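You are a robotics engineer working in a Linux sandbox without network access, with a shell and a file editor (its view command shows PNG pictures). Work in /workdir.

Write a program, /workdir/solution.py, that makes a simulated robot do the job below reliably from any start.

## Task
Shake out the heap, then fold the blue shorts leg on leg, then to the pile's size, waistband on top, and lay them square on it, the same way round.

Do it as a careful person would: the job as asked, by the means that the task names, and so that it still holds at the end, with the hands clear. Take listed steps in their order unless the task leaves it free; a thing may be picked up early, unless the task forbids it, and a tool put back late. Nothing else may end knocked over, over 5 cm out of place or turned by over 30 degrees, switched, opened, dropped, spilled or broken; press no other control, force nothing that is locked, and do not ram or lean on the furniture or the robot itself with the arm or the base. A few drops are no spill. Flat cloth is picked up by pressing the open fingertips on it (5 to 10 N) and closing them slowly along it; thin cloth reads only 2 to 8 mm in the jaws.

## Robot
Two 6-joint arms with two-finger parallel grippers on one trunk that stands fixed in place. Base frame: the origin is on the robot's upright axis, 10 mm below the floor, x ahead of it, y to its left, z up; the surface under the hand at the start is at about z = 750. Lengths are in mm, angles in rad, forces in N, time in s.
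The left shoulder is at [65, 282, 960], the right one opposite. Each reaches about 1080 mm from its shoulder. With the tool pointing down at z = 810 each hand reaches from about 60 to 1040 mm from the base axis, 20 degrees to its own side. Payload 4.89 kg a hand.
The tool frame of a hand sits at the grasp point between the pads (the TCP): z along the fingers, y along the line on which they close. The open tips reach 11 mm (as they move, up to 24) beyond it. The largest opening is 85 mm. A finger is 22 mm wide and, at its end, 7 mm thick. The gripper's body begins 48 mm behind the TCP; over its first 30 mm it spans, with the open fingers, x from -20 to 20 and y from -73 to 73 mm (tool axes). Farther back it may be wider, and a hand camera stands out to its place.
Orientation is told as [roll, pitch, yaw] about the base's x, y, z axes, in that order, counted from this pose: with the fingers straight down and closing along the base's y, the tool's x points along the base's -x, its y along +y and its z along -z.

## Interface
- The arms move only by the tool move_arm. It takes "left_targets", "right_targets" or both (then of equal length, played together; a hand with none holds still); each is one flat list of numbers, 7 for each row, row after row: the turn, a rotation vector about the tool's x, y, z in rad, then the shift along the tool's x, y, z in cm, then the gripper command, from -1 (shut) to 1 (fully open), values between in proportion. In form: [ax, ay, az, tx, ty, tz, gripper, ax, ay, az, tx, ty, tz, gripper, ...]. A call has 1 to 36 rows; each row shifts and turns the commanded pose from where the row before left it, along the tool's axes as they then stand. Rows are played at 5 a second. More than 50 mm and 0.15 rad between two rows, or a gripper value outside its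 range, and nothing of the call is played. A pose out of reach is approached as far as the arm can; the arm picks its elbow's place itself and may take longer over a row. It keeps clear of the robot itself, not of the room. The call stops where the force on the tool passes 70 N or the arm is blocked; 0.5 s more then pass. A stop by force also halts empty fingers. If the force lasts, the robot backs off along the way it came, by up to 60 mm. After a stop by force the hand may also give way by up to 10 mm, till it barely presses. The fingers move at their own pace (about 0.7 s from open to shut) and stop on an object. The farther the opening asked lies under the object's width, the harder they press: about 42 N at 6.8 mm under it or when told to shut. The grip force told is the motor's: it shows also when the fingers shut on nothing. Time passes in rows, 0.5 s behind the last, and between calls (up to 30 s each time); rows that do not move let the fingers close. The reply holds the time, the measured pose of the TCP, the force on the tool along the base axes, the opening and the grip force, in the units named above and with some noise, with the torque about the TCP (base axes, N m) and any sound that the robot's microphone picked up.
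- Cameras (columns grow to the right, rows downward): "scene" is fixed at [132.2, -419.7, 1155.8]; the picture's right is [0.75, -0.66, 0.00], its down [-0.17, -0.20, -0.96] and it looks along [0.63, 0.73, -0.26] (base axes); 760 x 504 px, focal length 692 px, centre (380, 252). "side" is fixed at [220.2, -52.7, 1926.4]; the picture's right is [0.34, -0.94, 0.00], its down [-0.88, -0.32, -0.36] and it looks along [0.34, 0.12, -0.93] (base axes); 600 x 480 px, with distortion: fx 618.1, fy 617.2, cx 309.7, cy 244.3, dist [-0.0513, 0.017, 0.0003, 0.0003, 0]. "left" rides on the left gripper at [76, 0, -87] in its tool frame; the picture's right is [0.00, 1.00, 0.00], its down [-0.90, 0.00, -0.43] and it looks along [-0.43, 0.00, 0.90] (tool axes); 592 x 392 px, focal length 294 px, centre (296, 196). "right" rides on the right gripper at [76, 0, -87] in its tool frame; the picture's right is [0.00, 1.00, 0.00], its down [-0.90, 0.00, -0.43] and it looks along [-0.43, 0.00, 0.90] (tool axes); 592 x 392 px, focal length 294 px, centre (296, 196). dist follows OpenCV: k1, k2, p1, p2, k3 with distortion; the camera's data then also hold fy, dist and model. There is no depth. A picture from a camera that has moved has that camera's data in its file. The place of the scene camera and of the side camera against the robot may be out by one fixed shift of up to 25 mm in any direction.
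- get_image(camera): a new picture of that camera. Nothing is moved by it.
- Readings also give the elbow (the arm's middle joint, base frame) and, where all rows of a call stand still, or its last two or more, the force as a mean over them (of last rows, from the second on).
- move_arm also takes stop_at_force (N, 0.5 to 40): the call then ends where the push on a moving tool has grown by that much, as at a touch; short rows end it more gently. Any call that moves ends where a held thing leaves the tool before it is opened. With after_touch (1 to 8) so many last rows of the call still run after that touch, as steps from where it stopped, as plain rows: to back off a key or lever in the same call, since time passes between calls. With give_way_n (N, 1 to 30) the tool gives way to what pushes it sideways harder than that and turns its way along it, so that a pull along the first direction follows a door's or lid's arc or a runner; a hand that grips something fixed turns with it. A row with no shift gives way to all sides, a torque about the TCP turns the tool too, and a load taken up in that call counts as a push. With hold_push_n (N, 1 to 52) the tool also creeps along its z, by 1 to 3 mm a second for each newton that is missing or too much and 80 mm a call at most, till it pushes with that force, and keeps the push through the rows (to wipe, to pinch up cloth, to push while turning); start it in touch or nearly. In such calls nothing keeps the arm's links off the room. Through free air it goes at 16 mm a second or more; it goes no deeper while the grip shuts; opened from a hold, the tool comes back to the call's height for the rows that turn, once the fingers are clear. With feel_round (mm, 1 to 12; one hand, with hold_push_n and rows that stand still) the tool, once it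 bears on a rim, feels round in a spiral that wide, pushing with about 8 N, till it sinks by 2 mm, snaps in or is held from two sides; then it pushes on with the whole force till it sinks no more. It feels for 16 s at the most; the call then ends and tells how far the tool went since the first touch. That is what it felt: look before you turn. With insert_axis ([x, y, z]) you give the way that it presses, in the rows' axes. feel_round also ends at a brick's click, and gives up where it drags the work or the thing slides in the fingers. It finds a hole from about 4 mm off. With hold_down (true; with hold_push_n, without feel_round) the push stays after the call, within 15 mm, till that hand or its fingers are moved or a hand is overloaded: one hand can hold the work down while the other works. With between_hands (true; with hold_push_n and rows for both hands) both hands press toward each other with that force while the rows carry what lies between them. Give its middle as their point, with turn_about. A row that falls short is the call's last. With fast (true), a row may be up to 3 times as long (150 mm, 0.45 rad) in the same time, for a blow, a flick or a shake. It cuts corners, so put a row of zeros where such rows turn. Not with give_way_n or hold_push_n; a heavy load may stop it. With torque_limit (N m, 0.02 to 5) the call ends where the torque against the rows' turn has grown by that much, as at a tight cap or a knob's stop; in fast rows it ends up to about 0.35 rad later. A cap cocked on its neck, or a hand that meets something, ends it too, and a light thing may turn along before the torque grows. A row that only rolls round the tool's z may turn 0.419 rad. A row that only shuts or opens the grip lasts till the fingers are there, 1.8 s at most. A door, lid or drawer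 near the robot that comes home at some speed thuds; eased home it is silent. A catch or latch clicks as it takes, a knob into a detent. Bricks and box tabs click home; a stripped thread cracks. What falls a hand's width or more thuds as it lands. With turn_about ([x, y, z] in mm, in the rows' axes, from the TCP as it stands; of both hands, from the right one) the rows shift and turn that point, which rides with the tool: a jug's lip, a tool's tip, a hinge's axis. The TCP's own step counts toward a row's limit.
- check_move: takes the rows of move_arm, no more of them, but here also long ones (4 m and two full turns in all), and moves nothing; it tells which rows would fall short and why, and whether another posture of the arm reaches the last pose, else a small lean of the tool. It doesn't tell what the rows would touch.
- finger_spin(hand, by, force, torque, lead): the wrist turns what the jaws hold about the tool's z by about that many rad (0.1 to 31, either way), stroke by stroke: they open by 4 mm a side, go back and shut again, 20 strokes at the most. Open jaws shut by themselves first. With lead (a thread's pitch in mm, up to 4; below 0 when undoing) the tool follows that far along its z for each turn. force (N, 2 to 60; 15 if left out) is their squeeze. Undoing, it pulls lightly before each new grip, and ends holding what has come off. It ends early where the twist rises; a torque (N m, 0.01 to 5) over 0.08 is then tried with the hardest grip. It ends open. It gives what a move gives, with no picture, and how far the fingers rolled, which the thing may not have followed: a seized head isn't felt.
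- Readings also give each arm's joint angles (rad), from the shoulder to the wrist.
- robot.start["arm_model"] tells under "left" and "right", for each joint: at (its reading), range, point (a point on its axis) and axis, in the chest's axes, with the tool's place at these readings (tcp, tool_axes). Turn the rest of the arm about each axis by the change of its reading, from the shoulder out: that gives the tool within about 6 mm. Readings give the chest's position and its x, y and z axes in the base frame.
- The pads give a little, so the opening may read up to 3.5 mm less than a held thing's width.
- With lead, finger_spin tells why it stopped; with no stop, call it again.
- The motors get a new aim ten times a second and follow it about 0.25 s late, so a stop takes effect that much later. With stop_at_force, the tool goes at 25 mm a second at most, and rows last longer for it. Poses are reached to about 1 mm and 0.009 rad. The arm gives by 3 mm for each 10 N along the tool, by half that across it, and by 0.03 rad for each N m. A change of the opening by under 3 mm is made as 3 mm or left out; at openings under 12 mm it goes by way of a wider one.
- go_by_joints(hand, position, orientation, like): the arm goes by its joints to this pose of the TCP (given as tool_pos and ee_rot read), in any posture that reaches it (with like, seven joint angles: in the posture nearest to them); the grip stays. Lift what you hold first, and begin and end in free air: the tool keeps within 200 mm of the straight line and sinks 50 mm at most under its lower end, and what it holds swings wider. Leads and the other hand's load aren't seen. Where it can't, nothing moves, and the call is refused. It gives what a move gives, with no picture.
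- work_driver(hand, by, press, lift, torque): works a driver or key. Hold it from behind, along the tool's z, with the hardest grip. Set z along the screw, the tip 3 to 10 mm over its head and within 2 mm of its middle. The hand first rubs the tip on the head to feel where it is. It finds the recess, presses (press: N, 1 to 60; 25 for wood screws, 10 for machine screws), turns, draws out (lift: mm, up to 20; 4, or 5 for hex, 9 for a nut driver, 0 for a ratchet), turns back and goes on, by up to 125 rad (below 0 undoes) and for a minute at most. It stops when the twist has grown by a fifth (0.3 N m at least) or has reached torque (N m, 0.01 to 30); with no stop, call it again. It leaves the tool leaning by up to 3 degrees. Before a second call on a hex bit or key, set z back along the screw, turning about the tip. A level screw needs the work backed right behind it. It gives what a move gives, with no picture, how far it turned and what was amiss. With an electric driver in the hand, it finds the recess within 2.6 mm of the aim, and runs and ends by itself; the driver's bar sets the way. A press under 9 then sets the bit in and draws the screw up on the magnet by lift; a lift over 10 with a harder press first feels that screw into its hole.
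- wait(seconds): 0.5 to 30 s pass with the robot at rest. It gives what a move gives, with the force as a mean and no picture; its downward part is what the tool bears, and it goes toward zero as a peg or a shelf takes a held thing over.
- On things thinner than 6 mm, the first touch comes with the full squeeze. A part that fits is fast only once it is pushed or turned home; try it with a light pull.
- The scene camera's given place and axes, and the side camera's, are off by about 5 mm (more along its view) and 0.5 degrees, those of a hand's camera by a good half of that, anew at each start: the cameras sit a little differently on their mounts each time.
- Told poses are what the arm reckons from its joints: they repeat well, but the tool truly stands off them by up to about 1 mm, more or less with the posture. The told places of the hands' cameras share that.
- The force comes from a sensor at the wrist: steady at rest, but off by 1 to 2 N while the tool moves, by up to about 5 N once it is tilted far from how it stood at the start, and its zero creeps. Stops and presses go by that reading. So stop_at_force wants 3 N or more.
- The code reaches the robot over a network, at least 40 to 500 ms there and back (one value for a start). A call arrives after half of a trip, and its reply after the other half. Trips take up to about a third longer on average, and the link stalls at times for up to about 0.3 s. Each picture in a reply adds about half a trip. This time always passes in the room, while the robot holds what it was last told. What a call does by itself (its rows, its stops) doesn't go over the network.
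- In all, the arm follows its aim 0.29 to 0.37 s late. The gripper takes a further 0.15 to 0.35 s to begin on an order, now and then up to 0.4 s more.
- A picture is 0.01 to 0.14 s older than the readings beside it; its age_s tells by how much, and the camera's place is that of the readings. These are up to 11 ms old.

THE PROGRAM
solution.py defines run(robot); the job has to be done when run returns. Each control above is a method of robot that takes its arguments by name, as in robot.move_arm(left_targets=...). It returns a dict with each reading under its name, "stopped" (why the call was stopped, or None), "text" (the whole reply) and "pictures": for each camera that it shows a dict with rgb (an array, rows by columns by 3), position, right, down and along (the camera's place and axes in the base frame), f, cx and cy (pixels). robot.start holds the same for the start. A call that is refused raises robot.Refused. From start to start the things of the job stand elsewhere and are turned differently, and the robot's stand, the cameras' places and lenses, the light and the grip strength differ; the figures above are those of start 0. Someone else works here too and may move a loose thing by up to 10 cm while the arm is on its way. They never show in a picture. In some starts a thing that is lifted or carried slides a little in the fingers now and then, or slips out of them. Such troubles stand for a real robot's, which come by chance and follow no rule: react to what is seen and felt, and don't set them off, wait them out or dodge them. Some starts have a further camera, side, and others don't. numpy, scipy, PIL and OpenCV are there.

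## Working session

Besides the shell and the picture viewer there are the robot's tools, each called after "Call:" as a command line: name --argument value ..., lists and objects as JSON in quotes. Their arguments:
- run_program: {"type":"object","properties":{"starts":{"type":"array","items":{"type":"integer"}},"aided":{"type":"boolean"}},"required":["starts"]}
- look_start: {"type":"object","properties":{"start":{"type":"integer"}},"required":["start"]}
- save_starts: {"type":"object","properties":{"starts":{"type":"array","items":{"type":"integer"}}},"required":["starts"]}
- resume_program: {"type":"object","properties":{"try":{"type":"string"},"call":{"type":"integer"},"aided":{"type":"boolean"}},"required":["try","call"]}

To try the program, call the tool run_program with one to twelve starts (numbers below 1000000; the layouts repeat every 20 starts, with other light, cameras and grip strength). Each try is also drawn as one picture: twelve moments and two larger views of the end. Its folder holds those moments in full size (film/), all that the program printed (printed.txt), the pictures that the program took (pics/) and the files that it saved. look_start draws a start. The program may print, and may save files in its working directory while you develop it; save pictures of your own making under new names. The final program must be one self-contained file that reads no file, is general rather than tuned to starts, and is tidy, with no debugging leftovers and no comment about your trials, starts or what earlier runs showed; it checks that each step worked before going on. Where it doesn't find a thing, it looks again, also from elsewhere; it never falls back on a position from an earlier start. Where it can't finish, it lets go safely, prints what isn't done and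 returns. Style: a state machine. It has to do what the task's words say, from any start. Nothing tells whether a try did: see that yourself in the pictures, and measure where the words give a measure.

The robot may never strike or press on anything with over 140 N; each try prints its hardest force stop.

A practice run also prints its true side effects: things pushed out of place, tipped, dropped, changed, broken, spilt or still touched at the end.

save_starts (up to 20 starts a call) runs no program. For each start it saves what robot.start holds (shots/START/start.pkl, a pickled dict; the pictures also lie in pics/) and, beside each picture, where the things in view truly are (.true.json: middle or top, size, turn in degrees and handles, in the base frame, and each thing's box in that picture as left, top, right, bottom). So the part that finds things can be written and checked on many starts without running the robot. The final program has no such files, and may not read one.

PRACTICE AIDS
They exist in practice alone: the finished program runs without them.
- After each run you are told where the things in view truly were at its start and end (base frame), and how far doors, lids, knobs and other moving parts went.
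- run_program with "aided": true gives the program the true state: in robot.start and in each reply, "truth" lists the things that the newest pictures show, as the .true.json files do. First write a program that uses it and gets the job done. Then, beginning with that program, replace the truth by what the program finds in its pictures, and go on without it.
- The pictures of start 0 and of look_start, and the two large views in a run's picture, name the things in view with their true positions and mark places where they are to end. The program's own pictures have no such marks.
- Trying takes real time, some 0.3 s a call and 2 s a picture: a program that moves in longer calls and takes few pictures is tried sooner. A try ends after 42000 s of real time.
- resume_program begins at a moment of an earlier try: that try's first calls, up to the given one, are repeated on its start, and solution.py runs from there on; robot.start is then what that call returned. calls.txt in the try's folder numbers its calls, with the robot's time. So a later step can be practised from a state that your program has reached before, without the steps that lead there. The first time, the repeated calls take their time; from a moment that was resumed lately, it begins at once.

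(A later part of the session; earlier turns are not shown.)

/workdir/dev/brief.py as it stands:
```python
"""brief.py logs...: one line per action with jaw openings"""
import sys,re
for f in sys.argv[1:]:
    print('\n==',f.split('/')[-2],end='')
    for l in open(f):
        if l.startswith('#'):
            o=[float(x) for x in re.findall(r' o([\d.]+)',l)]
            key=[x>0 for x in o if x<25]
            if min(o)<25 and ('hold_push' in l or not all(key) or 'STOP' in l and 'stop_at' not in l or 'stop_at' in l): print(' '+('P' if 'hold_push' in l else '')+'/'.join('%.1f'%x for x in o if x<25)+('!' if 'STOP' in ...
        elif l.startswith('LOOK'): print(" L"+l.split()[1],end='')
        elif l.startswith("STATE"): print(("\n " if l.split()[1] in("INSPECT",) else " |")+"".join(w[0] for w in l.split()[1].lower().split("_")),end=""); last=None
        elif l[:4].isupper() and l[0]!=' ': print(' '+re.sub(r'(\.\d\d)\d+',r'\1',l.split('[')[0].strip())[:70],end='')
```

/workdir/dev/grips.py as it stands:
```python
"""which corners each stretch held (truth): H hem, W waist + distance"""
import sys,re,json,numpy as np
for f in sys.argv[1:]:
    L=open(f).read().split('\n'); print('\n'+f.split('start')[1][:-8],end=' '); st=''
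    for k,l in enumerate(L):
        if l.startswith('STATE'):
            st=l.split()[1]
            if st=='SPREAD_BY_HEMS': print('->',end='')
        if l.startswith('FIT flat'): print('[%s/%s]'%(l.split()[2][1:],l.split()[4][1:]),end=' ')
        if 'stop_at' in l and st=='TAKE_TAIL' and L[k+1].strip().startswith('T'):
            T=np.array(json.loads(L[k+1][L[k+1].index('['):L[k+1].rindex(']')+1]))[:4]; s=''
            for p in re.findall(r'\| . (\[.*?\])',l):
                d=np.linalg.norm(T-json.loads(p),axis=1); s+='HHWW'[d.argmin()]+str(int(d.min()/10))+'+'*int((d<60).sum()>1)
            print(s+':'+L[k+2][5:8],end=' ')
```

Call:
run_program --starts '[63,65,66,67,68,69,70,71,75,77,79,81]' --aided true

```text
start 63: the program ran to its end; ended at 577 s after 212 calls; force stops 0; side effects: none; picture: runs/011_start63/film.png
truly, at the start (base frame, mm): blue shorts middle [655.0, -40.0, 780.0], its own corners (two of the hem, then the upper outer ends) [[671.0, -90.0, 751.0], [689.0, 22.0, 751.0], [714.0, 11.0, 778.0], [705.0, -67.0, 751.0]], the middle of its top edge [642.0, 45.0, 799.0], 21% lying open; folded shorts middle [508.0, 337.0, 782.0], turned -78.0 degrees; folded shorts middle [502.0, 334.0, 766.0], turned -81.0 degrees; work board middle [514.0, 335.0, 754.0], turned -79.0 degrees; letter box door of flat 5 middle [528.0, -601.0, 1141.0], turned to 0.0 degrees (shut 0.0, open 88.0); letter flap of flat 5 middle [528.0, -602.0, 1174.0], turned to -0.0 degrees (shut 0.0, open 80.0); letter flap of flat 7 middle [528.0, -602.0, 1049.0], turned to -0.0 degrees (shut 0.0, open 80.0); letter box door of flat 7 middle [528.0, -601.0, 1016.0], turned to 0.0 degrees (shut 0.0, open 88.0)
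truly, at the end (base frame, mm): blue shorts middle [471.0, 356.0, 806.0], its own corners (two of the hem, then the upper outer ends) [[556.0, 249.0, 811.0], [525.0, 225.0, 792.0], [633.0, 343.0, 792.0], [596.0, 376.0, 791.0]], the middle of its top edge [585.0, 504.0, 810.0], 28% lying open
truly, parts that move: letter box door of flat 5 turns from 0 (shut) to 88 (open) degrees: 0 at the start, 0 to 0 on the way, 0 at the end; letter flap of flat 5 turns from 0 (shut) to 80 (open) degrees: -0 at the start, -0 to -0 on the way, -0 at the end; letter flap of flat 7 turns from 0 (shut) to 80 (open) degrees: -0 at the start, -0 to -0 on the way, -0 at the end; letter box door of flat 7 turns from 0 (shut) to 88 (open) degrees: 0 at the start, 0 to 0 on the way, 0 at the end; letter box door of flat 8 turns from 0 (shut) to 88 (open) degrees: 0 at the start, 0 to 0 on the way, 0 at the end; letter box lock of flat 7 turns from 0 (shut) to 90 (open) degrees: 0 at the start, 0 to 0 on the way, 0 at the end

start 65: the program ran to its end; ended at 358 s after 163 calls; force stops 0; side effects: none; picture: runs/011_start65/film.png
truly, at the start (base frame, mm): blue shorts middle [637.0, 47.0, 771.0], its own corners (two of the hem, then the upper outer ends) [[686.0, 39.0, 739.0], [673.0, 156.0, 739.0], [564.0, 162.0, 742.0], [547.0, 12.0, 741.0]], the middle of its top edge [612.0, 121.0, 739.0], 18% lying open; folded shorts middle [439.0, 421.0, 771.0], turned -86.0 degrees; folded shorts middle [433.0, 407.0, 754.0], turned -88.0 degrees; work board middle [445.0, 419.0, 742.0], turned -87.0 degrees; letter box door of flat 7 middle [604.0, -512.0, 1004.0], turned to 0.0 degrees (shut 0.0, open 88.0); letter box lock of flat 7 middle [505.0, -532.0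, 988.0], turned to 0.0 degrees (shut 0.0, open 90.0); letter box door of flat 8 middle [334.0, -528.0, 1004.0], turned to 0.0 degrees (shut 0.0, open 88.0)
truly, at the end (base frame, mm): blue shorts middle [407.0, 442.0, 794.0], its own corners (two of the hem, then the upper outer ends) [[473.0, 308.0, 787.0], [437.0, 301.0, 780.0], [573.0, 390.0, 798.0], [555.0, 417.0, 785.0]], the middle of its top edge [552.0, 557.0, 792.0], 29% lying open; letter flap of flat 5 middle [604.0, -513.0, 1163.0], turned to -0.0 degrees (shut 0.0, open 80.0); letter box door of flat 6 middle [334.0, -528.0, 1129.0], turned to 0.0 degrees (shut 0.0, open 88.0)
truly, parts that move: letter box door of flat 7 turns from 0 (shut) to 88 (open) degrees: 0 at the start, 0 to 0 on the way, 0 at the end; letter box lock of flat 7 turns from 0 (shut) to 90 (open) degrees: 0 at the start, 0 to 0 on the way, 0 at the end; letter box door of flat 8 turns from 0 (shut) to 88 (open) degrees: 0 at the start, 0 to 0 on the way, 0 at the end; letter flap of flat 5 turns from 0 (shut) to 80 (open) degrees: -0 at the start, -0 to -0 on the way, -0 at the end; letter box door of flat 6 turns from 0 (shut) to 88 (open) degrees: 0 at the start, 0 to 0 on the way, 0 at the end; letter flap of flat 8 turns from 0 (shut) to 80 (open) degrees: -0 at the start, -0 to -0 on the way, -0 at the end; letter flap of flat 7 turns from 0 (shut) to 80 (open) degrees: -0 at the start, -0 to -0 on the way, -0 at the end; letter box door of flat 5 turns from 0 (shut) to 88 (open) degrees: 0 at the start, 0 to 0 on the way, 0 at the end

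start 66: the program ran to its end; ended at 367 s after 158 calls; force stops 0; side effects: none; picture: runs/011_start66/film.png
truly, at the start (base frame, mm): blue shorts middle [604.0, 29.0, 779.0], its own corners (two of the hem, then the upper outer ends) [[585.0, 78.0, 749.0], [573.0, -34.0, 749.0], [548.0, -25.0, 777.0], [552.0, 53.0, 749.0]], the middle of its top edge [621.0, -55.0, 797.0], 21% lying open; folded shorts middle [464.0, 404.0, 781.0], turned -97.0 degrees; letter flap of flat 7 middle [534.0, -552.0, 1048.0], turned to -0.0 degrees (shut 0.0, open 80.0); letter box door of flat 7 middle [534.0, -551.0, 1014.0], turned to 0.0 degrees (shut 0.0, open 88.0); folded shorts middle [456.0, 398.0, 764.0], turned -99.0 degrees; letter box door of flat 5 middle [534.0, -551.0, 1139.0], turned to 0.0 degrees (shut 0.0, open 88.0); work board middle [469.0, 400.0, 752.0], turned -98.0 degrees; letter flap of flat 5 middle [534.0, -552.0, 1173.0], turned to -0.0 degrees (shut 0.0, open 80.0); letter box lock of flat 7 middle [433.0, -562.0, 998.0], turned to 0.0 degrees (shut 0.0, open 90.0); letter box lock of flat 5 middle [433.0, -562.0, 1123.0], turned to 0.0 degrees (shut 0.0, open 90.0); letter flap of flat 8 middle [264.0, -544.0, 1048.0], turned to -0.0 degrees (shut 0.0, open 80.0); letter box door of flat 8 middle [264.0, -543.0, 1014.0], turned to 0.0 degrees (shut 0.0, open 88.0); letter box door of flat 6 middle [264.0, -543.0, 1139.0], turned to 0.0 degrees (shut 0.0, open 88.0); letter flap of flat 6 middle [264.0, -544.0, 1173.0], turned to -0.0 degrees (shut 0.0, open 80.0)
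truly, at the end (base frame, mm): blue shorts middle [760.0, -6.0, 759.0], its own corners (two of the hem, then the upper outer ends) [[832.0, -336.0, 755.0], [523.0, 145.0, 757.0], [876.0, 265.0, 765.0], [773.0, -1.0, 752.0]], the middle of its top edge [752.0, 141.0, 749.0], 51% lying open; work board middle [856.0, 161.0, 1372.0], turned -92.0 degrees; letter flap of flat 5 middle [534.0, -552.0, 1173.0], turned to -0.0 degrees (shut 0.0, open 80.0)
truly, parts that move: letter flap of flat 7 turns from 0 (shut) to 80 (open) degrees: -0 at the start, -0 to -0 on the way, -0 at the end; letter box door of flat 7 turns from 0 (shut) to 88 (open) degrees: 0 at the start, 0 to 0 on the way, 0 at the end; letter box door of flat 5 turns from 0 (shut) to 88 (open) degrees: 0 at the start, 0 to 0 on the way, 0 at the end; letter flap of flat 5 turns from 0 (shut) to 80 (open) degrees: -0 at the start, -0 to -0 on the way, -0 at the end; letter box lock of flat 7 turns from 0 (shut) to 90 (open) degrees: 0 at the start, 0 to 0 on the way, 0 at the end; letter box lock of flat 5 turns from 0 (shut) to 90 (open) degrees: 0 at the start, 0 to 0 on the way, 0 at the end; letter flap of flat 8 turns from 0 (shut) to 80 (open) degrees: -0 at the start, -0 to -0 on the way, -0 at the end; letter box door of flat 8 turns from 0 (shut) to 88 (open) degrees: 0 at the start, 0 to 0 on the way, 0 at the end
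dev time up

start 67: the program ran to its end; ended at 342 s after 149 calls; force stops 0; side effects: none; picture: runs/011_start67/film.png
truly, at the start (base frame, mm): blue shorts middle [644.0, -90.0, 780.0], its own corners (two of the hem, then the upper outer ends) [[629.0, -39.0, 751.0], [608.0, -150.0, 751.0], [583.0, -139.0, 778.0], [594.0, -62.0, 751.0]], the middle of its top edge [654.0, -175.0, 799.0], 21% lying open; letter box door of flat 5 middle [529.0, -662.0, 1141.0], turned to 0.0 degrees (shut 0.0, open 88.0); folded shorts middle [545.0, 272.0, 782.0], turned -104.0 degrees; letter flap of flat 7 middle [529.0, -663.0, 1049.0], turned to -0.0 degrees (shut 0.0, open 80.0); letter flap of flat 5 middle [529.0, -663.0, 1174.0], turned to -0.0 degrees (shut 0.0, open 80.0); letter box door of flat 7 middle [529.0, -662.0, 1016.0], turned to 0.0 degrees (shut 0.0, open 88.0); folded shorts middle [539.0, 269.0, 766.0], turned -107.0 degrees; work board middle [550.0, 268.0, 754.0], turned -106.0 degrees; letter box lock of flat 5 middle [428.0, -666.0, 1124.0], turned to 0.0 degrees (shut 0.0, open 90.0); letter box lock of flat 7 middle [428.0, -666.0, 999.0], turned to 0.0 degrees (shut 0.0, open 90.0); letter box door of flat 6 middle [260.0, -634.0, 1141.0], turned to 0.0 degrees (shut 0.0, open 88.0); letter flap of flat 8 middle [260.0, -635.0, 1049.0], turned to -0.0 degrees (shut 0.0, open 80.0); letter flap of flat 6 middle [260.0, -635.0, 1174.0], turned to -0.0 degrees (shut 0.0, open 80.0)
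truly, at the end (base frame, mm): blue shorts middle [523.0, 317.0, 806.0], its own corners (two of the hem, then the upper outer ends) [[523.0, 172.0, 797.0], [553.0, 176.0, 799.0], [679.0, 258.0, 793.0], [669.0, 223.0, 808.0]], the middle of its top edge [696.0, 406.0, 803.0], 29% lying open
truly, parts that move: letter box door of flat 5 turns from 0 (shut) to 88 (open) degrees: 0 at the start, 0 to 0 on the way, 0 at the end; letter flap of flat 7 turns from 0 (shut) to 80 (open) degrees: -0 at the start, -0 to -0 on the way, -0 at the end; letter flap of flat 5 turns from 0 (shut) to 80 (open) degrees: -0 at the start, -0 to -0 on the way, -0 at the end; letter box door of flat 7 turns from 0 (shut) to 88 (open) degrees: 0 at the start, 0 to 0 on the way, 0 at the end; letter box lock of flat 5 turns from 0 (shut) to 90 (open) degrees: 0 at the start, 0 to 0 on the way, 0 at the end; letter box lock of flat 7 turns from 0 (shut) to 90 (open) degrees: 0 at the start, 0 to 0 on the way, 0 at the end; letter box door of flat 6 turns from 0 (shut) to 88 (open) degrees: 0 at the start, 0 to 0 on the way, 0 at the end; letter flap of flat 8 turns from 0 (shut) to 80 (open) degrees: -0 at the start, -0 to -0 on the way, -0 at the end

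start 68: the program ran to its end; ended at 539 s after 200 calls; force stops 0; side effects: none; picture: runs/011_start68/film.png
truly, at the start (base frame, mm): blue shorts middle [647.0, 21.0, 766.0], its own corners (two of the hem, then the upper outer ends) [[598.0, 28.0, 735.0], [614.0, -88.0, 735.0], [723.0, -91.0, 738.0], [736.0, 58.0, 736.0]], the middle of its top edge [674.0, -52.0, 735.0], 18% lying open; folded shorts middle [454.0, 342.0, 766.0], turned -93.0 degrees; folded shorts middle [448.0, 338.0, 750.0], turned -95.0 degrees; work board middle [459.0, 339.0, 738.0], turned -94.0 degrees; letter flap of flat 7 middle [629.0, -579.0, 1033.0], turned to -0.0 degrees (shut 0.0, open 80.0); letter box door of flat 7 middle [628.0, -578.0, 1000.0], turned to 0.0 degrees (shut 0.0, open 88.0); letter box door of flat 5 middle [628.0, -578.0, 1125.0], turned to 0.0 degrees (shut 0.0, open 88.0); letter flap of flat 5 middle [629.0, -579.0, 1158.0], turned to -0.0 degrees (shut 0.0, open 80.0)
truly, at the end (base frame, mm): blue shorts middle [424.0, 355.0, 788.0], its own corners (two of the hem, then the upper outer ends) [[485.0, 197.0, 781.0], [442.0, 212.0, 776.0], [588.0, 290.0, 782.0], [571.0, 322.0, 783.0]], the middle of its top edge [576.0, 467.0, 787.0], 30% lying open
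truly, parts that move: letter flap of flat 7 turns from 0 (shut) to 80 (open) degrees: -0 at the start, -0 to -0 on the way, -0 at the end; letter box door of flat 7 turns from 0 (shut) to 88 (open) degrees: 0 at the start, 0 to 0 on the way, 0 at the end; letter box door of flat 5 turns from 0 (shut) to 88 (open) degrees: 0 at the start, 0 to 0 on the way, 0 at the end; letter flap of flat 5 turns from 0 (shut) to 80 (open) degrees: -0 at the start, -0 to -0 on the way, -0 at the end; letter box door of flat 8 turns from 0 (shut) to 88 (open) degrees: 0 at the start, 0 to 0 on the way, 0 at the end; letter box lock of flat 7 turns from 0 (shut) to 90 (open) degrees: 0 at the start, 0 to 0 on the way, 0 at the end; letter flap of flat 8 turns from 0 (shut) to 80 (open) degrees: -0 at the start, -0 to -0 on the way, -0 at the end; letter box lock of flat 5 turns from 0 (shut) to 90 (open) degrees: 0 at the start, 0 to 0 on the way, 0 at the end

start 69: the program ran to its end; ended at 533 s after 206 calls; force stops 0; side effects: none; picture: runs/011_start69/film.png
truly, at the start (base frame, mm): blue shorts middle [674.0, -104.0, 764.0], its own corners (two of the hem, then the upper outer ends) [[689.0, -154.0, 735.0], [710.0, -43.0, 735.0], [735.0, -54.0, 762.0], [724.0, -132.0, 735.0]], the middle of its top edge [664.0, -18.0, 783.0], 21% lying open; folded shorts middle [527.0, 263.0, 766.0], turned -99.0 degrees; folded shorts middle [518.0, 255.0, 750.0], turned -102.0 degrees; work board middle [532.0, 259.0, 738.0], turned -101.0 degrees; guest towel middle [808.0, -634.0, 757.0], its own corners [[768.0, -630.0, 736.0], [884.0, -720.0, 736.0], [926.0, -600.0, 736.0], [653.0, -605.0, 736.0]], 26% lying open
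truly, at the end (base frame, mm): blue shorts middle [560.0, -241.0, 767.0], its own corners (two of the hem, then the upper outer ends) [[504.0, -286.0, 734.0], [578.0, -210.0, 734.0], [553.0, -270.0, 826.0], [458.0, -250.0, 775.0]], the middle of its top edge [527.0, -283.0, 774.0], 21% lying open
truly, parts that move: letter box door of flat 8 turns from 0 (shut) to 88 (open) degrees: 0 at the start, 0 to 0 on the way, 0 at the end; letter box lock of flat 7 turns from 0 (shut) to 90 (open) degrees: 0 at the start, 0 to 0 on the way, 0 at the end; letter box door of flat 7 turns from 0 (shut) to 88 (open) degrees: 0 at the start, 0 to 0 on the way, 0 at the end; letter flap of flat 7 turns from 0 (shut) to 80 (open) degrees: -0 at the start, -0 to -0 on the way, -0 at the end
dev time up

start 70: the program ran to its end; ended at 449 s after 191 calls; force stops 0; side effects: none; picture: runs/011_start70/film.png
truly, at the start (base frame, mm): blue shorts middle [629.0, 4.0, 780.0], its own corners (two of the hem, then the upper outer ends) [[646.0, -45.0, 750.0], [662.0, 67.0, 750.0], [687.0, 56.0, 778.0], [680.0, -21.0, 750.0]], the middle of its top edge [614.0, 89.0, 798.0], 21% lying open; folded shorts middle [433.0, 416.0, 782.0], turned -92.0 degrees; guest towel middle [790.0, -519.0, 772.0], its own corners [[749.0, -517.0, 752.0], [870.0, -601.0, 752.0], [906.0, -478.0, 752.0], [633.0, -498.0, 752.0]], 26% lying open; folded shorts middle [425.0, 403.0, 765.0], turned -95.0 degrees; work board middle [438.0, 413.0, 753.0], turned -93.0 degrees
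truly, at the end (base frame, mm): blue shorts middle [634.0, -225.0, 757.0], its own corners (two of the hem, then the upper outer ends) [[413.0, -378.0, 754.0], [443.0, -347.0, 758.0], [872.0, -270.0, 768.0], [848.0, -223.0, 759.0]], the middle of its top edge [838.0, -96.0, 763.0], 45% lying open
truly, parts that move: letter box door of flat 8 turns from 0 (shut) to 88 (open) degrees: 0 at the start, 0 to 0 on the way, 0 at the end; letter box lock of flat 7 turns from 0 (shut) to 90 (open) degrees: 0 at the start, 0 to 0 on the way, 0 at the end; letter flap of flat 8 turns from 0 (shut) to 80 (open) degrees: -0 at the start, -0 to -0 on the way, -0 at the end; letter box door of flat 7 turns from 0 (shut) to 88 (open) degrees: 0 at the start, 0 to 0 on the way, 0 at the end; letter flap of flat 7 turns from 0 (shut) to 80 (open) degrees: -0 at the start, -0 to -0 on the way, -0 at the end; letter box door of flat 5 turns from 0 (shut) to 88 (open) degrees: 0 at the start, 0 to 0 on the way, 0 at the end
dev time up

start 71: the program ran to its end; ended at 302 s after 134 calls; force stops 0; side effects: none; picture: runs/011_start71/film.png
truly, at the start (base frame, mm): blue shorts middle [673.0, 37.0, 778.0], its own corners (two of the hem, then the upper outer ends) [[698.0, -9.0, 748.0], [697.0, 103.0, 748.0], [723.0, 97.0, 776.0], [728.0, 19.0, 748.0]], the middle of its top edge [646.0, 118.0, 796.0], 21% lying open; folded shorts middle [426.0, 385.0, 780.0], turned -78.0 degrees; folded shorts middle [422.0, 375.0, 763.0], turned -80.0 degrees; work board middle [432.0, 383.0, 751.0], turned -79.0 degrees; letter box door of flat 5 middle [646.0, -538.0, 1138.0], turned to 0.0 degrees (shut 0.0, open 88.0); letter flap of flat 7 middle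 [647.0, -539.0, 1047.0], turned to -0.0 degrees (shut 0.0, open 80.0); letter flap of flat 5 middle [647.0, -539.0, 1172.0], turned to -0.0 degrees (shut 0.0, open 80.0); letter box door of flat 7 middle [646.0, -538.0, 1013.0], turned to 0.0 degrees (shut 0.0, open 88.0); letter box lock of flat 5 middle [548.0, -561.0, 1122.0], turned to 0.0 degrees (shut 0.0, open 90.0); letter box lock of flat 7 middle [548.0, -561.0, 997.0], turned to 0.0 degrees (shut 0.0, open 90.0); letter box door of flat 8 middle [378.0, -564.0, 1013.0], turned to 0.0 degrees (shut 0.0, open 88.0)
truly, at the end (base frame, mm): blue shorts middle [402.0, 402.0, 800.0], its own corners (two of the hem, then the upper outer ends) [[443.0, 267.0, 791.0], [490.0, 275.0, 789.0], [555.0, 391.0, 798.0], [553.0, 377.0, 793.0]], the middle of its top edge [529.0, 557.0, 810.0], 31% lying open
truly, parts that move: letter box door of flat 5 turns from 0 (shut) to 88 (open) degrees: 0 at the start, 0 to 0 on the way, 0 at the end; letter flap of flat 7 turns from 0 (shut) to 80 (open) degrees: -0 at the start, -0 to -0 on the way, -0 at the end; letter flap of flat 5 turns from 0 (shut) to 80 (open) degrees: -0 at the start, -0 to -0 on the way, -0 at the end; letter box door of flat 7 turns from 0 (shut) to 88 (open) degrees: 0 at the start, 0 to 0 on the way, 0 at the end; letter box lock of flat 5 turns from 0 (shut) to 90 (open) degrees: 0 at the start, 0 to 0 on the way, 0 at the end; letter box lock of flat 7 turns from 0 (shut) to 90 (open) degrees: 0 at the start, 0 to 0 on the way, 0 at the end; letter box door of flat 8 turns from 0 (shut) to 88 (open) degrees: 0 at the start, 0 to 0 on the way, 0 at the end; letter flap of flat 8 turns from 0 (shut) to 80 (open) degrees: -0 at the start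, -0 to -0 on the way, -0 at the end

start 75: the program ran to its end; ended at 340 s after 146 calls; force stops 0; side effects: none; picture: runs/011_start75/film.png
truly, at the start (base frame, mm): blue shorts middle [586.0, -12.0, 766.0], its own corners (two of the hem, then the upper outer ends) [[566.0, 36.0, 737.0], [557.0, -77.0, 736.0], [531.0, -68.0, 764.0], [534.0, 10.0, 737.0]], the middle of its top edge [606.0, -96.0, 785.0], 21% lying open; letter box door of flat 7 middle [535.0, -594.0, 1002.0], turned to 0.0 degrees (shut 0.0, open 88.0); letter flap of flat 7 middle [535.0, -595.0, 1035.0], turned to -0.0 degrees (shut 0.0, open 80.0); letter box door of flat 5 middle [535.0, -594.0, 1127.0], turned to 0.0 degrees (shut 0.0, open 88.0); letter flap of flat 5 middle [535.0, -595.0, 1160.0], turned to -0.0 degrees (shut 0.0, open 80.0); guest towel middle [806.0, -536.0, 759.0], its own corners [[766.0, -537.0, 738.0], [892.0, -613.0, 738.0], [920.0, -488.0, 738.0], [649.0, -524.0, 738.0]], 26% lying open; letter box lock of flat 7 middle [435.0, -609.0, 985.0], turned to 0.0 degrees (shut 0.0, open 90.0); letter box lock of flat 5 middle [435.0, -609.0, 1110.0], turned to 0.0 degrees (shut 0.0, open 90.0); folded shorts middle [392.0, 377.0, 768.0], turned -89.0 degrees; folded shorts middle [385.0, 363.0, 752.0], turned -92.0 degrees; work board middle [397.0, 375.0, 740.0], turned -90.0 degrees
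truly, at the end (base frame, mm): blue shorts middle [369.0, 394.0, 788.0], its own corners (two of the hem, then the upper outer ends) [[392.0, 238.0, 778.0], [434.0, 258.0, 777.0], [519.0, 351.0, 778.0], [519.0, 316.0, 788.0]], the middle of its top edge [518.0, 505.0, 796.0], 30% lying open
truly, parts that move: letter box door of flat 7 turns from 0 (shut) to 88 (open) degrees: 0 at the start, 0 to 0 on the way, 0 at the end; letter flap of flat 7 turns from 0 (shut) to 80 (open) degrees: -0 at the start, -0 to -0 on the way, -0 at the end; letter box door of flat 5 turns from 0 (shut) to 88 (open) degrees: 0 at the start, 0 to 0 on the way, 0 at the end; letter flap of flat 5 turns from 0 (shut) to 80 (open) degrees: -0 at the start, -0 to -0 on the way, -0 at the end; letter box lock of flat 7 turns from 0 (shut) to 90 (open) degrees: 0 at the start, 0 to 0 on the way, 0 at the end; letter box lock of flat 5 turns from 0 (shut) to 90 (open) degrees: 0 at the start, 0 to 0 on the way, 0 at the end; letter box door of flat 8 turns from 0 (shut) to 88 (open) degrees: 0 at the start, 0 to 0 on the way, 0 at the end; letter flap of flat 8 turns from 0 (shut) to 80 (open) degrees: -0 at the start, -0 to -0 on the way, -0 at the end

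start 77: the program ran to its end; ended at 353 s after 143 calls; force stops 0; side effects: none; picture: runs/011_start77/film.png
truly, at the start (base frame, mm): blue shorts middle [641.0, -57.0, 765.0], its own corners (two of the hem, then the upper outer ends) [[688.0, -72.0, 733.0], [694.0, 45.0, 733.0], [588.0, 68.0, 736.0], [547.0, -76.0, 735.0]], the middle of its top edge [628.0, 21.0, 733.0], 18% lying open; folded shorts middle [493.0, 390.0, 765.0], turned -96.0 degrees; folded shorts middle [484.0, 378.0, 749.0], turned -99.0 degrees; work board middle [499.0, 387.0, 736.0], turned -97.0 degrees
truly, at the end (base frame, mm): blue shorts middle [697.0, -244.0, 759.0], its own corners (two of the hem, then the upper outer ends) [[777.0, -245.0, 734.0], [660.0, -184.0, 739.0], [580.0, -247.0, 733.0], [720.0, -180.0, 733.0]], the middle of its top edge [636.0, -189.0, 790.0], 25% lying open
truly, parts that move: letter box door of flat 8 turns from 0 (shut) to 88 (open) degrees: 0 at the start, 0 to 0 on the way, 0 at the end; letter box lock of flat 7 turns from 0 (shut) to 90 (open) degrees: 0 at the start, 0 to 0 on the way, 0 at the end; letter flap of flat 8 turns from 0 (shut) to 80 (open) degrees: -0 at the start, -0 to -0 on the way, -0 at the end; letter box door of flat 7 turns from 0 (shut) to 88 (open) degrees: 0 at the start, 0 to 0 on the way, 0 at the end; letter flap of flat 7 turns from 0 (shut) to 80 (open) degrees: -0 at the start, -0 to -0 on the way, -0 at the end; letter box door of flat 5 turns from 0 (shut) to 88 (open) degrees: 0 at the start, 0 to 0 on the way, 0 at the end
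dev time up

start 79: the program ran to its end; ended at 386 s after 151 calls; force stops 0; side effects: none; picture: runs/011_start79/film.png
truly, at the start (base frame, mm): blue shorts middle [629.0, 21.0, 777.0], its own corners (two of the hem, then the upper outer ends) [[647.0, -28.0, 747.0], [660.0, 84.0, 747.0], [686.0, 74.0, 775.0], [680.0, -4.0, 747.0]], the middle of its top edge [612.0, 105.0, 795.0], 21% lying open; letter box door of flat 5 middle [528.0, -546.0, 1137.0], turned to 0.0 degrees (shut 0.0, open 88.0); letter flap of flat 7 middle [528.0, -547.0, 1046.0], turned to -0.0 degrees (shut 0.0, open 80.0); letter flap of flat 5 middle [528.0, -547.0, 1171.0], turned to -0.0 degrees (shut 0.0, open 80.0); letter box door of flat 7 middle [528.0, -546.0, 1012.0], turned to 0.0 degrees (shut 0.0, open 88.0); folded shorts middle [445.0, 421.0, 779.0], turned -82.0 degrees; folded shorts middle [442.0, 414.0, 762.0], turned -84.0 degrees; letter box lock of flat 5 middle [427.0, -556.0, 1121.0], turned to 0.0 degrees (shut 0.0, open 90.0); work board middle [451.0, 420.0, 750.0], turned -83.0 degrees; letter box lock of flat 7 middle [427.0, -556.0, 996.0], turned to 0.0 degrees (shut 0.0, open 90.0)
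truly, at the end (base frame, mm): blue shorts middle [750.0, -34.0, 758.0], its own corners (two of the hem, then the upper outer ends) [[822.0, -313.0, 753.0], [442.0, 57.0, 761.0], [851.0, 238.0, 776.0], [756.0, -49.0, 747.0]], the middle of its top edge [869.0, 82.0, 752.0], 54% lying open; letter flap of flat 5 middle [528.0, -547.0, 1171.0], turned to -0.0 degrees (shut 0.0, open 80.0)
truly, parts that move: letter box door of flat 5 turns from 0 (shut) to 88 (open) degrees: 0 at the start, 0 to 0 on the way, 0 at the end; letter flap of flat 7 turns from 0 (shut) to 80 (open) degrees: -0 at the start, -0 to -0 on the way, -0 at the end; letter flap of flat 5 turns from 0 (shut) to 80 (open) degrees: -0 at the start, -0 to -0 on the way, -0 at the end; letter box door of flat 7 turns from 0 (shut) to 88 (open) degrees: 0 at the start, 0 to 0 on the way, 0 at the end; letter box lock of flat 5 turns from 0 (shut) to 90 (open) degrees: 0 at the start, 0 to 0 on the way, 0 at the end; letter box lock of flat 7 turns from 0 (shut) to 90 (open) degrees: 0 at the start, 0 to 0 on the way, 0 at the end; letter box door of flat 8 turns from 0 (shut) to 88 (open) degrees: 0 at the start, 0 to 0 on the way, 0 at the end; letter flap of flat 8 turns from 0 (shut) to 80 (open) degrees: -0 at the start, -0 to -0 on the way, -0 at the end
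dev time up

start 81: the program ran to its end; ended at 516 s after 214 calls; force stops 0; side effects: none; picture: runs/011_start81/film.png
truly, at the start (base frame, mm): blue shorts middle [655.0, -136.0, 764.0], its own corners (two of the hem, then the upper outer ends) [[607.0, -121.0, 732.0], [605.0, -239.0, 732.0], [712.0, -259.0, 735.0], [748.0, -113.0, 734.0]], the middle of its top edge [670.0, -213.0, 732.0], 18% lying open; folded shorts middle [528.0, 194.0, 764.0], turned -95.0 degrees; folded shorts middle [519.0, 183.0, 748.0], turned -97.0 degrees; work board middle [533.0, 191.0, 736.0], turned -96.0 degrees; letter box door of flat 5 middle [542.0, -725.0, 1123.0], turned to 0.0 degrees (shut 0.0, open 88.0); letter flap of flat 5 middle [543.0, -726.0, 1156.0], turned to -0.0 degrees (shut 0.0, open 80.0); letter flap of flat 7 middle [543.0, -726.0, 1031.0], turned to -0.0 degrees (shut 0.0, open 80.0); letter box door of flat 7 middle [542.0, -725.0, 998.0], turned to 0.0 degrees (shut 0.0, open 88.0); letter box lock of flat 5 middle [442.0, -731.0, 1106.0], turned to 0.0 degrees (shut 0.0, open 90.0); letter box lock of flat 7 middle [442.0, -731.0, 981.0], turned to 0.0 degrees (shut 0.0, open 90.0)
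truly, at the end (base frame, mm): blue shorts middle [508.0, 229.0, 788.0], its own corners (two of the hem, then the upper outer ends) [[536.0, 98.0, 774.0], [487.0, 107.0, 773.0], [674.0, 172.0, 790.0], [648.0, 181.0, 778.0]], the middle of its top edge [662.0, 342.0, 785.0], 28% lying open
truly, parts that move: letter box door of flat 5 turns from 0 (shut) to 88 (open) degrees: 0 at the start, 0 to 0 on the way, 0 at the end; letter flap of flat 5 turns from 0 (shut) to 80 (open) degrees: -0 at the start, -0 to -0 on the way, -0 at the end; letter flap of flat 7 turns from 0 (shut) to 80 (open) degrees: -0 at the start, -0 to -0 on the way, -0 at the end; letter box door of flat 7 turns from 0 (shut) to 88 (open) degrees: 0 at the start, 0 to 0 on the way, 0 at the end; letter box lock of flat 5 turns from 0 (shut) to 90 (open) degrees: 0 at the start, 0 to 0 on the way, 0 at the end; letter box lock of flat 7 turns from 0 (shut) to 90 (open) degrees: 0 at the start, 0 to 0 on the way, 0 at the end; letter box door of flat 8 turns from 0 (shut) to 88 (open) degrees: 0 at the start, 0 to 0 on the way, 0 at the end; letter flap of flat 8 turns from 0 (shut) to 80 (open) degrees: -0 at the start, -0 to -0 on the way, -0 at the end
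```

```bash
cd /workdir/dev; python3 packs.py ../v/a.png 4 400 ../runs/011_start{63,65,67,68,71,75,81}; python3 brief.py ../runs/011_start*/log.txt | sed 's/ FIT 0.[0-3][^|]*//; s/TROUBLE/!!/g; s/TAIL //g; s/\(SPAN [0-9]*\)\.[0-9]*/\1/g; s/ PACKET//g' | cut -c1-200; python3 grips.py ../runs/011_start*/log.txt; grep PACKET ../runs/011_start*/log.txt | cut -c18-
```

```text
== 011_start63 |s L1 PILE 40.49
 i L2|tc P5.1 |to
 i L3|tc P9.7 |to |tt L4 P7.2 6.1/8.7 SPAN 516 |sbh
 i L5|sbw P10.8/6.5 10.1/6.1 SPAN 331
 i L6 FIT 0.62 a0.92 g-35,64 LACK 27.80 18.42 LACK 5.84 20.58 |sbw P4.0/7.6 4.0/3.2 SPAN 262
 i L7 FIT 0.54 a0.88 g-39,108 LACK 26.79 22.49 LACK -14.90 4.99 |sbw P4.0/4.0 4.0/3.6 SPAN 289
 i L8 FIT 0.57 a0.87 g-38,122 LACK 22.75 18.97 LACK -6.69 -1.73 |sbw P6.1/6.1 4.8/2.9 SPAN 288
 i L9 FIT 0.56 a0.87 g-40,114 |tc P9.7 |to |tt L10 P3.6 3.6/9.1 SPAN 580 |sbh
 i L11|sbw P8.4/4.4 7.6/4.4 SPAN 335
 i L12 FIT 0.84 a0.95 g-6,39 |fl P8.7/4.0
 i L13 FIT 0.92 a1.00 g-13,16 |s P24.3/24.3
 i L14 FIT 0.90 a0.99 g-10,18 |s P24.3 P24.3 P23.9 P23.9 P23.6 P24.3 |fop L15 L16 FIT 0.87 a0.99 g-14,22 LEAN 0.42 P7.6/8.4 |su L17 P23.6 P24.3 |su L18 P24.3/23.9 |su L19 P23.6/24.3 |su L20
== 011_start65 |s L1 PILE 40.69
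 i L2|tc P8.0 |to
 i L3|sbw P3.1/8.0 2.8/2.1 SPAN 392 !! the corners were not those of the waistband @ |r |to |tt L4 P6.3 5.6/2.4 SPAN 580 |sbh
 i L5|tc P5.2 |to |tt L6 P5.9 3.5/4.9 SPAN 580 |sbh
 i L7|sbw P8.4/10.1 4.5/9.4 SPAN 332
 i L8 FIT 0.81 a0.94 g-5,45 |fl P8.0/7.7
 i L9 FIT 0.83 a1.00 g-13,28 |s P24.8/24.5
 i L10 FIT 0.79 a0.98 g-13,31 |s P24.1 P23.4 P24.1 P23.4 P24.1 P23.4 |fop L11 L12 FIT 0.80 a1.03 g-29,13 LEAN 0.34 P7.7/10.1 |su L13 P24.8 P24.5 |su L14 P24.5 P24.8 |su L15 P23.4 P24.5 |su L16
== 011_start66 |s L1 PILE 41.29
 i L2|tc P8.8 |to
 i L3|tc P8.8 |to |tt L4 P6.5 3.6/6.8 SPAN 517 |sbh
 i L5|sbw P4.9/10.4 4.9/9.5 SPAN 319
 i L6 FIT 0.62 a0.87 g-19,83 LACK 20.43 15.49 LACK -5.77 15.14 |sbw P4.3/3.2 3.6/2.9 SPAN 326
 i L7 FIT 0.91 a0.98 g-16,23 |fl P4.0/6.5
 i L8 FIT 0.83 a1.03 g-29,17 |s P24.5/24.5
 i L9 FIT 0.80 a1.03 g-28,19 |s P23.6 P24.5 P23.6 P23.9 P23.6 P23.9 |fop L10 L11 FIT 0.78 a1.01 g-55,24 !! the shorts do not lie leg on leg @ |r
 i L12 FIT 0.79 a1.02 g-56,23 FIT 0.44 a0.51 g-58,267 |sbw P8.5/7.9 3.6/6.8 SPAN 296
 i L13|sbw P4.3/4.0 2.0/4.0 SPAN 391 !! the corners were not those of the waistband @ |r |to |tt L14 P6.5 3.2/4.0 SPAN 546 |sbh
 i L15
== 011_start67 |s L1 PILE 40.10
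 i L2|tc P7.3 |to
 i L3|tc P6.7 |to |tt L4 P6.4 4.8/6.4 SPAN 519 |sbh
 i L5|sbw P3.6/8.7 3.6/8.4 SPAN 326
 i L6 FIT 0.79 a0.94 g-15,65 LACK 6.20 13.90 LACK -3.09 8.81 |sbw P10.1/8.1 9.5/4.8 SPAN 336
 i L7 FIT 0.89 a0.96 g-9,24 |fl P3.6/4.5
 i L8 FIT 0.86 a1.02 g-19,12 |s P24.4/24.1
 i L9 FIT 0.88 a1.01 g-20,14 |s P23.5 P24.9 P23.5 P23.5 P23.5 P24.9 |fop L10 L11 FIT 0.75 a0.98 g-43,22 LEAN 0.40 P8.4/10.4 |su L12 P23.5 P24.4 |su L13 P24.4 P24.4 |su L14 P23.5 P24.1 |su L15
== 011_start68 |s L1 PILE 40.80
 i L2|tc P7.2 |to
 i L3|tc P8.8 |to |tt L4 P6.8 3.6/7.9 SPAN 396 !! the hands do not hold far corners @ |r |to |tt L5 P4.0 4.0/6.8 SPAN 494 |sbh
 i L6|sbw P4.9/5.9 4.9/4.0 SPAN 392 !! the corners were not those of the waistband @ |r |to |tt L7 P6.5 4.9/3.6 SPAN 561 |sbh
 i L8|tc P4.0 |to |tt L9 P6.5 5.9/3.6 SPAN 580 |sbh
 i L10|sbw P4.3/6.8 4.3/4.3 SPAN 335
 i L11 FIT 0.78 a0.93 g-3,31 |fl P5.9/10.4
 i L12 FIT 0.93 a0.96 g-8,18 |s P24.5/24.5
 i L13 FIT 0.90 a0.96 g-6,15 |s P24.8 P23.9 P24.8 P24.5 P23.9 |fop L14 L15 FIT 0.81 a1.00 g-18,21 LEAN 0.43 P7.2/11.2 |su L16 P24.5 P24.5 |su L17 P23.9 P24.5 |su L18 P24.5 |su L19
== 011_start69 |s L1 PILE 40.70
 i L2|tc P3.5 |to
 i L3|tc P8.4 |to |tt L4 P5.2 4.9/7.5 SPAN 481 |sbh
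 i L5|sbw P6.4/8.7 6.1/6.4 SPAN 304
 i L6 FIT 0.59 a0.89 g-22,77 LACK 23.18 5.73 LACK 4.04 12.42 |sbw P4.9/4.9 3.5/3.5 SPAN 271
 i L7 FIT 0.63 a0.79 g-25,120 LACK 55.16 8.94 LACK -6.21 1.41 |sbw P4.3/7.5 3.5/2.9 SPAN 234
 i L8 FIT 0.57 a0.75 g-31,122 LACK 98.82 12.08 |tc P6.1 |to |tt L9 P6.4 5.2/4.3 SPAN 518 |sbh
 i L10|sbw P6.1/6.1 5.2/4.3 SPAN 329
 i L11 FIT 0.81 a0.95 g-10,34 |fl P4.9/4.1
 i L12 FIT 0.82 a1.02 g-20,14 |s P24.1/24.4
 i L13 FIT 0.85 a1.01 g-13,16 |s P23.5 P24.4 P23.5 P24.4 P24.1 P24.9 |fop L14 L15 FIT 0.78 a1.05 g-59,37 !! the shorts do not lie leg on leg @ |r
 i L16 FIT 0.78 a1.06 g-60,36 FIT 0.44 a0.53 g-59,261 |sbw P5.5/7.5 3.2/6.1 SPAN 288
 i L17|sbw P1.7/7.2 1.7/4.3 SPAN 356
 i L18|sbw P2.3/7.5 2.3/4.1 SPAN 383 !! the corners were not those of the waistband @ |r TIMEUP
== 011_start70 |s L1 PILE 40.50
 i L2|tc P5.3 |to
 i L3|tc P7.2 |to |tt L4 P8.4 6.5/4.8 SPAN 500 |sbh
 i L5|sbw P9.1/0.0 !! the pinch caught no cloth @ |r
 i L6|tc P6.5 |to |tt L7 P5.5 4.8/3.6 SPAN 526 |sbh
 i L8|sbw P7.7/11.5 5.5/11.3 SPAN 325
 i L9 FIT 0.71 a0.93 g-14,55 |fl P4.1/7.2
 i L10 FIT 0.75 a0.90 g-6,27 |s P24.7/24.5
 i L11 FIT 0.80 a0.93 g-7,23 |s P24.5 P24.7 P23.3 P24.0 P23.3 P24.0 |fop L12 L13 FIT 0.79 a0.92 g-3,24 !! the arms have no room for the move @ |r
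 i L14 FIT 0.81 a0.92 g-4,24 |s P24.0/23.5
 i L15 FIT 0.80 a0.93 g-6,24 |s P24.5 P24.0 P24.0 P24.5 P24.0 |fop L16 L17 FIT 0.78 a0.91 g-2,26 !! the arms have no room for the move @ |r
 i L18 FIT 0.79 a0.92 g-4,25 |s P24.0/24.7
 i L19 FIT 0.79 a0.93 g-8,25 |s P24.5 P24.5 P24.5 P23.5 P24.5 P23.3 |fop L20 L21 FIT 0.77 a0.91 g-3,25 !! the arms have no room for the move @ |r
 i L22 FIT 0.41 a0.46 g-5,338 TIMEUP
== 011_start71 |s L1 PILE 40.99
 i L2|tc P8.0 |to
 i L3|tc P5.7 |to |tt L4 P7.2 3.0/4.9 SPAN 573 |sbh
 i L5|sbw P11.0/9.1 10.3/8.4 SPAN 338
 i L6 FIT 0.67 a0.95 g-22,52 |fl P4.6/5.3
 i L7 FIT 0.80 a0.95 g-7,25 |s P23.9/23.6
 i L8 FIT 0.83 a0.96 g-13,25 |s P23.9 P24.3 P23.9 23.9! P23.9 P23.6 |fop L9 L10 FIT 0.85 a1.01 g-20,22 LEAN 0.41 P10.3/8.0 |su L11 P24.3 P24.7 |su L12 P24.7/24.3 |su L13 P24.3 P24.3 |su L14
== 011_start75 |s L1 PILE 41.10
 i L2|tc P8.0 |to
 i L3|tc P6.5 |to |tt L4 P5.5 5.2/5.2 SPAN 506 |sbh
 i L5|sbw P6.5/6.5 4.0/6.0 SPAN 338
 i L6 FIT 0.72 a0.93 g-25,64 LACK 10.52 19.11 LACK -2.70 11.39 |sbw P5.5/4.5 5.2/3.5 SPAN 335
 i L7 FIT 0.81 a0.95 g-17,56 |fl P8.0/8.0
 i L8 FIT 0.88 a0.97 g-8,18 |s P23.5/24.5
 i L9 FIT 0.84 a0.97 g-10,22 |s P24.0 P24.5 P24.0 P24.5 P24.0 P24.8 |fop L10 L11 FIT 0.78 a1.05 g-36,12 LEAN 0.49 P10.5/6.8 |su L12 P23.5/24.5 |su L13 P24.0/23.5 |su L14 P24.0/24.0 |su L15
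== 011_start77 |s L1 PILE 39.90
 i L2|tc P8.8 |to
 i L3|tc P8.0 |to |tt L4 P6.8 5.2/6.0 SPAN 487 |sbh
 i L5|tc P8.0 |to |tt L6 !! the tail of the shorts is not to be seen @ |r |to |tt L7 !! the tail of the shorts is not to be seen @ |r |to |tt L8 !! the tail of the shorts is not to be seen @ |r
 i L9|tc P14.8 |to |tt L10 !! the tail of the shorts is not to be seen @ |r |to |tt L11 !! the tail of the shorts is not to be seen @ |r |to |tt L12 !! the tail of the shorts is not to be seen @ |r
 i L13|tc P16.0 |to |tt L14 L15 L16 !! the tail of the shorts is not to be seen @ |r |to |tt L17 L18 L19 !! the tail of the shorts is not to be seen @ |r |to |tt L20 L21 L22 !! the tail of the shorts 
 i L23
== 011_start79 |s L1 PILE 40.29
 i L2|tc P10.1 |to
 i L3|tc P7.2 |to |tt L4 P6.7 6.5/5.3 SPAN 516 |sbh
 i L5|tc P7.9 |to |tt L6 P6.5 4.3/4.3 SPAN 484 |sbh
 i L7|tc P4.1 |to |tt L8 P4.3 2.9/3.6 SPAN 580 |sbh
 i L9|sbw P6.7/4.3 5.3/4.3 SPAN 283
 i L10 FIT 0.59 a0.83 g-2,92 LACK 3.63 15.21 LACK 43.29 3.57 |sbw P9.1/6.0 3.6/4.1 SPAN 241
 i L11 FIT 0.62 a0.83 g-13,92 LACK 7.25 1.06 LACK 51.60 7.60 |sbw P3.6/6.5 3.1/0.0 !! the cloth slipped out of the fingers @ |r |to |tt L12 P9.6 2.9/7.7 SPAN 562 |sbh
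 i L13 FIT 0.41 a0.55 g-8,238 TIMEUP
== 011_start81 |s L1 PILE 40.19
 i L2|tc P6.4 |to
 i L3|sbw P4.4/3.2 3.6/2.8 SPAN 362
 i L4|sbw P4.0/2.8 3.2/2.4 SPAN 353
 i L5|tc P4.8 |to |tt L6 P4.0 4.0/4.4 SPAN 573 |sbh
 i L7|tc P4.0 |to |tt L8 P3.6 3.2/3.6 SPAN 498 |sbh
 i L9|sbw P8.0/4.8 7.6/4.4 SPAN 273
 i L10|sbw P6.4/4.8 6.0/4.8 SPAN 227
 i L11|sbw P8.0/4.8 3.6/4.4 SPAN 336
 i L12 FIT 0.88 a0.97 g-9,23 |fl P2.4/4.0
 i L13 FIT 0.89 a1.03 g-15,5 |s P24.8/24.4
 i L14 FIT 0.92 a1.02 g-15,7 |s P23.6 P24.8 P23.6 P24.0 P23.6 P24.4 |fop L15 L16 FIT 0.89 a1.02 g-13,12 LEAN 0.39 P8.4/8.8 |su L17 P24.0 P24.4 |su L18 P24.4 P23.6 |su L19 P24.0 P23.6 |su L20

63 H0H3:516 ->H5H0:580 ->
65 W3H10:580 ->H2H1:580 ->
66 H2H4:517 ->W4H2:546 ->
67 H2H3:519 ->
68 H17W2+:396 H16W2:494 ->H2W0:561 ->H1H1:580 ->
69 H7H4:481 ->H9H5:518 ->
70 W4H5:500 ->H5H5:526 ->
71 H1H5:573 ->
75 H1H7:506 ->
77 H9H5:487 ->
79 H8H4:516 ->H4W5:484 ->H2H4:580 ->W1H2:562 ->
81 H2W2:573 ->H3H21:498 ->63/log.txt:PACKET [  4.26 -15.45   5.22 -19.74] turn -0.14 share 0.76 hem 274
63/log.txt:PACKET [  8.62 -17.4    5.22 -19.43] turn -0.14 share 0.76 hem 279
63/log.txt:PACKET [  7.78 -13.98   6.55 -18.91] turn -0.12 share 0.79 hem 280
63/log.txt:PACKET [  7.87  -9.61   7.78 -18.53] turn -0.10 share 0.80 hem 279
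65/log.txt:PACKET [  5.41  -8.38   1.69 -14.41] turn 0.01 share 0.75 hem 277
65/log.txt:PACKET [  5.69  -7.21   1.42 -12.76] turn 0.01 share 0.76 hem 281
65/log.txt:PACKET [  5.54  -8.84   1.6  -14.25] turn 0.03 share 0.76 hem 280
65/log.txt:PACKET [  4.59  -7.34   1.81 -12.77] turn 0.03 share 0.76 hem 283
67/log.txt:PACKET [  6.41 -16.79   6.31 -31.28] turn -0.05 share 0.73 hem 240
67/log.txt:PACKET [  7.81 -16.4    7.56 -29.25] turn -0.05 share 0.73 hem 242
67/log.txt:PACKET [  7.87 -17.31   8.14 -29.21] turn -0.05 share 0.73 hem 244
67/log.txt:PACKET [  5.53 -17.4    7.34 -29.68] turn -0.05 share 0.73 hem 242
68/log.txt:PACKET [  9.17  -4.94   8.31 -13.94] turn 0.03 share 0.78 hem 284
68/log.txt:PACKET [  9.17  -4.74   8.59 -13.63] turn 0.03 share 0.80 hem 284
68/log.txt:PACKET [  6.35   3.15   9.51 -14.55] turn 0.00 share 0.83 hem 291
68/log.txt:PACKET [  3.37   6.57   9.71 -14.65] turn -0.02 share 0.81 hem 293
71/log.txt:PACKET [ -6.21  -9.92   6.36 -19.98] turn 0.05 share 0.80 hem 279
71/log.txt:PACKET [ -5.37  -5.61   7.14 -20.68] turn 0.04 share 0.82 hem 287
71/log.txt:PACKET [ -4.25  -0.87  10.75 -20.25] turn 0.04 share 0.79 hem 286
71/log.txt:PACKET [ -5.25  -0.9   10.88 -19.45] turn 0.05 share 0.79 hem 289
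75/log.txt:PACKET [  6.55  -7.48   7.38 -12.03] turn 0.02 share 0.85 hem 295
75/log.txt:PACKET [  6.68  -5.3    9.66 -10.23] turn 0.03 share 0.85 hem 295
75/log.txt:PACKET [  6.69  -3.4    9.66 -12.03] turn 0.03 share 0.85 hem 297
75/log.txt:PACKET [  6.55  -5.07   9.52 -12.01] turn 0.03 share 0.84 hem 297
81/log.txt:PACKET [ -5.54 -11.2   -2.74 -32.83] turn 0.00 share 0.75 hem 264
81/log.txt:PACKET [ -6.31 -10.29  -2.92 -32.57] turn -0.00 share 0.75 hem 266
81/log.txt:PACKET [ -6.9   -9.96  -2.54 -32.39] turn -0.00 share 0.75 hem 268
81/log.txt:PACKET [ -7.14 -10.    -1.95 -30.86] turn -0.01 share 0.74 hem 268
```

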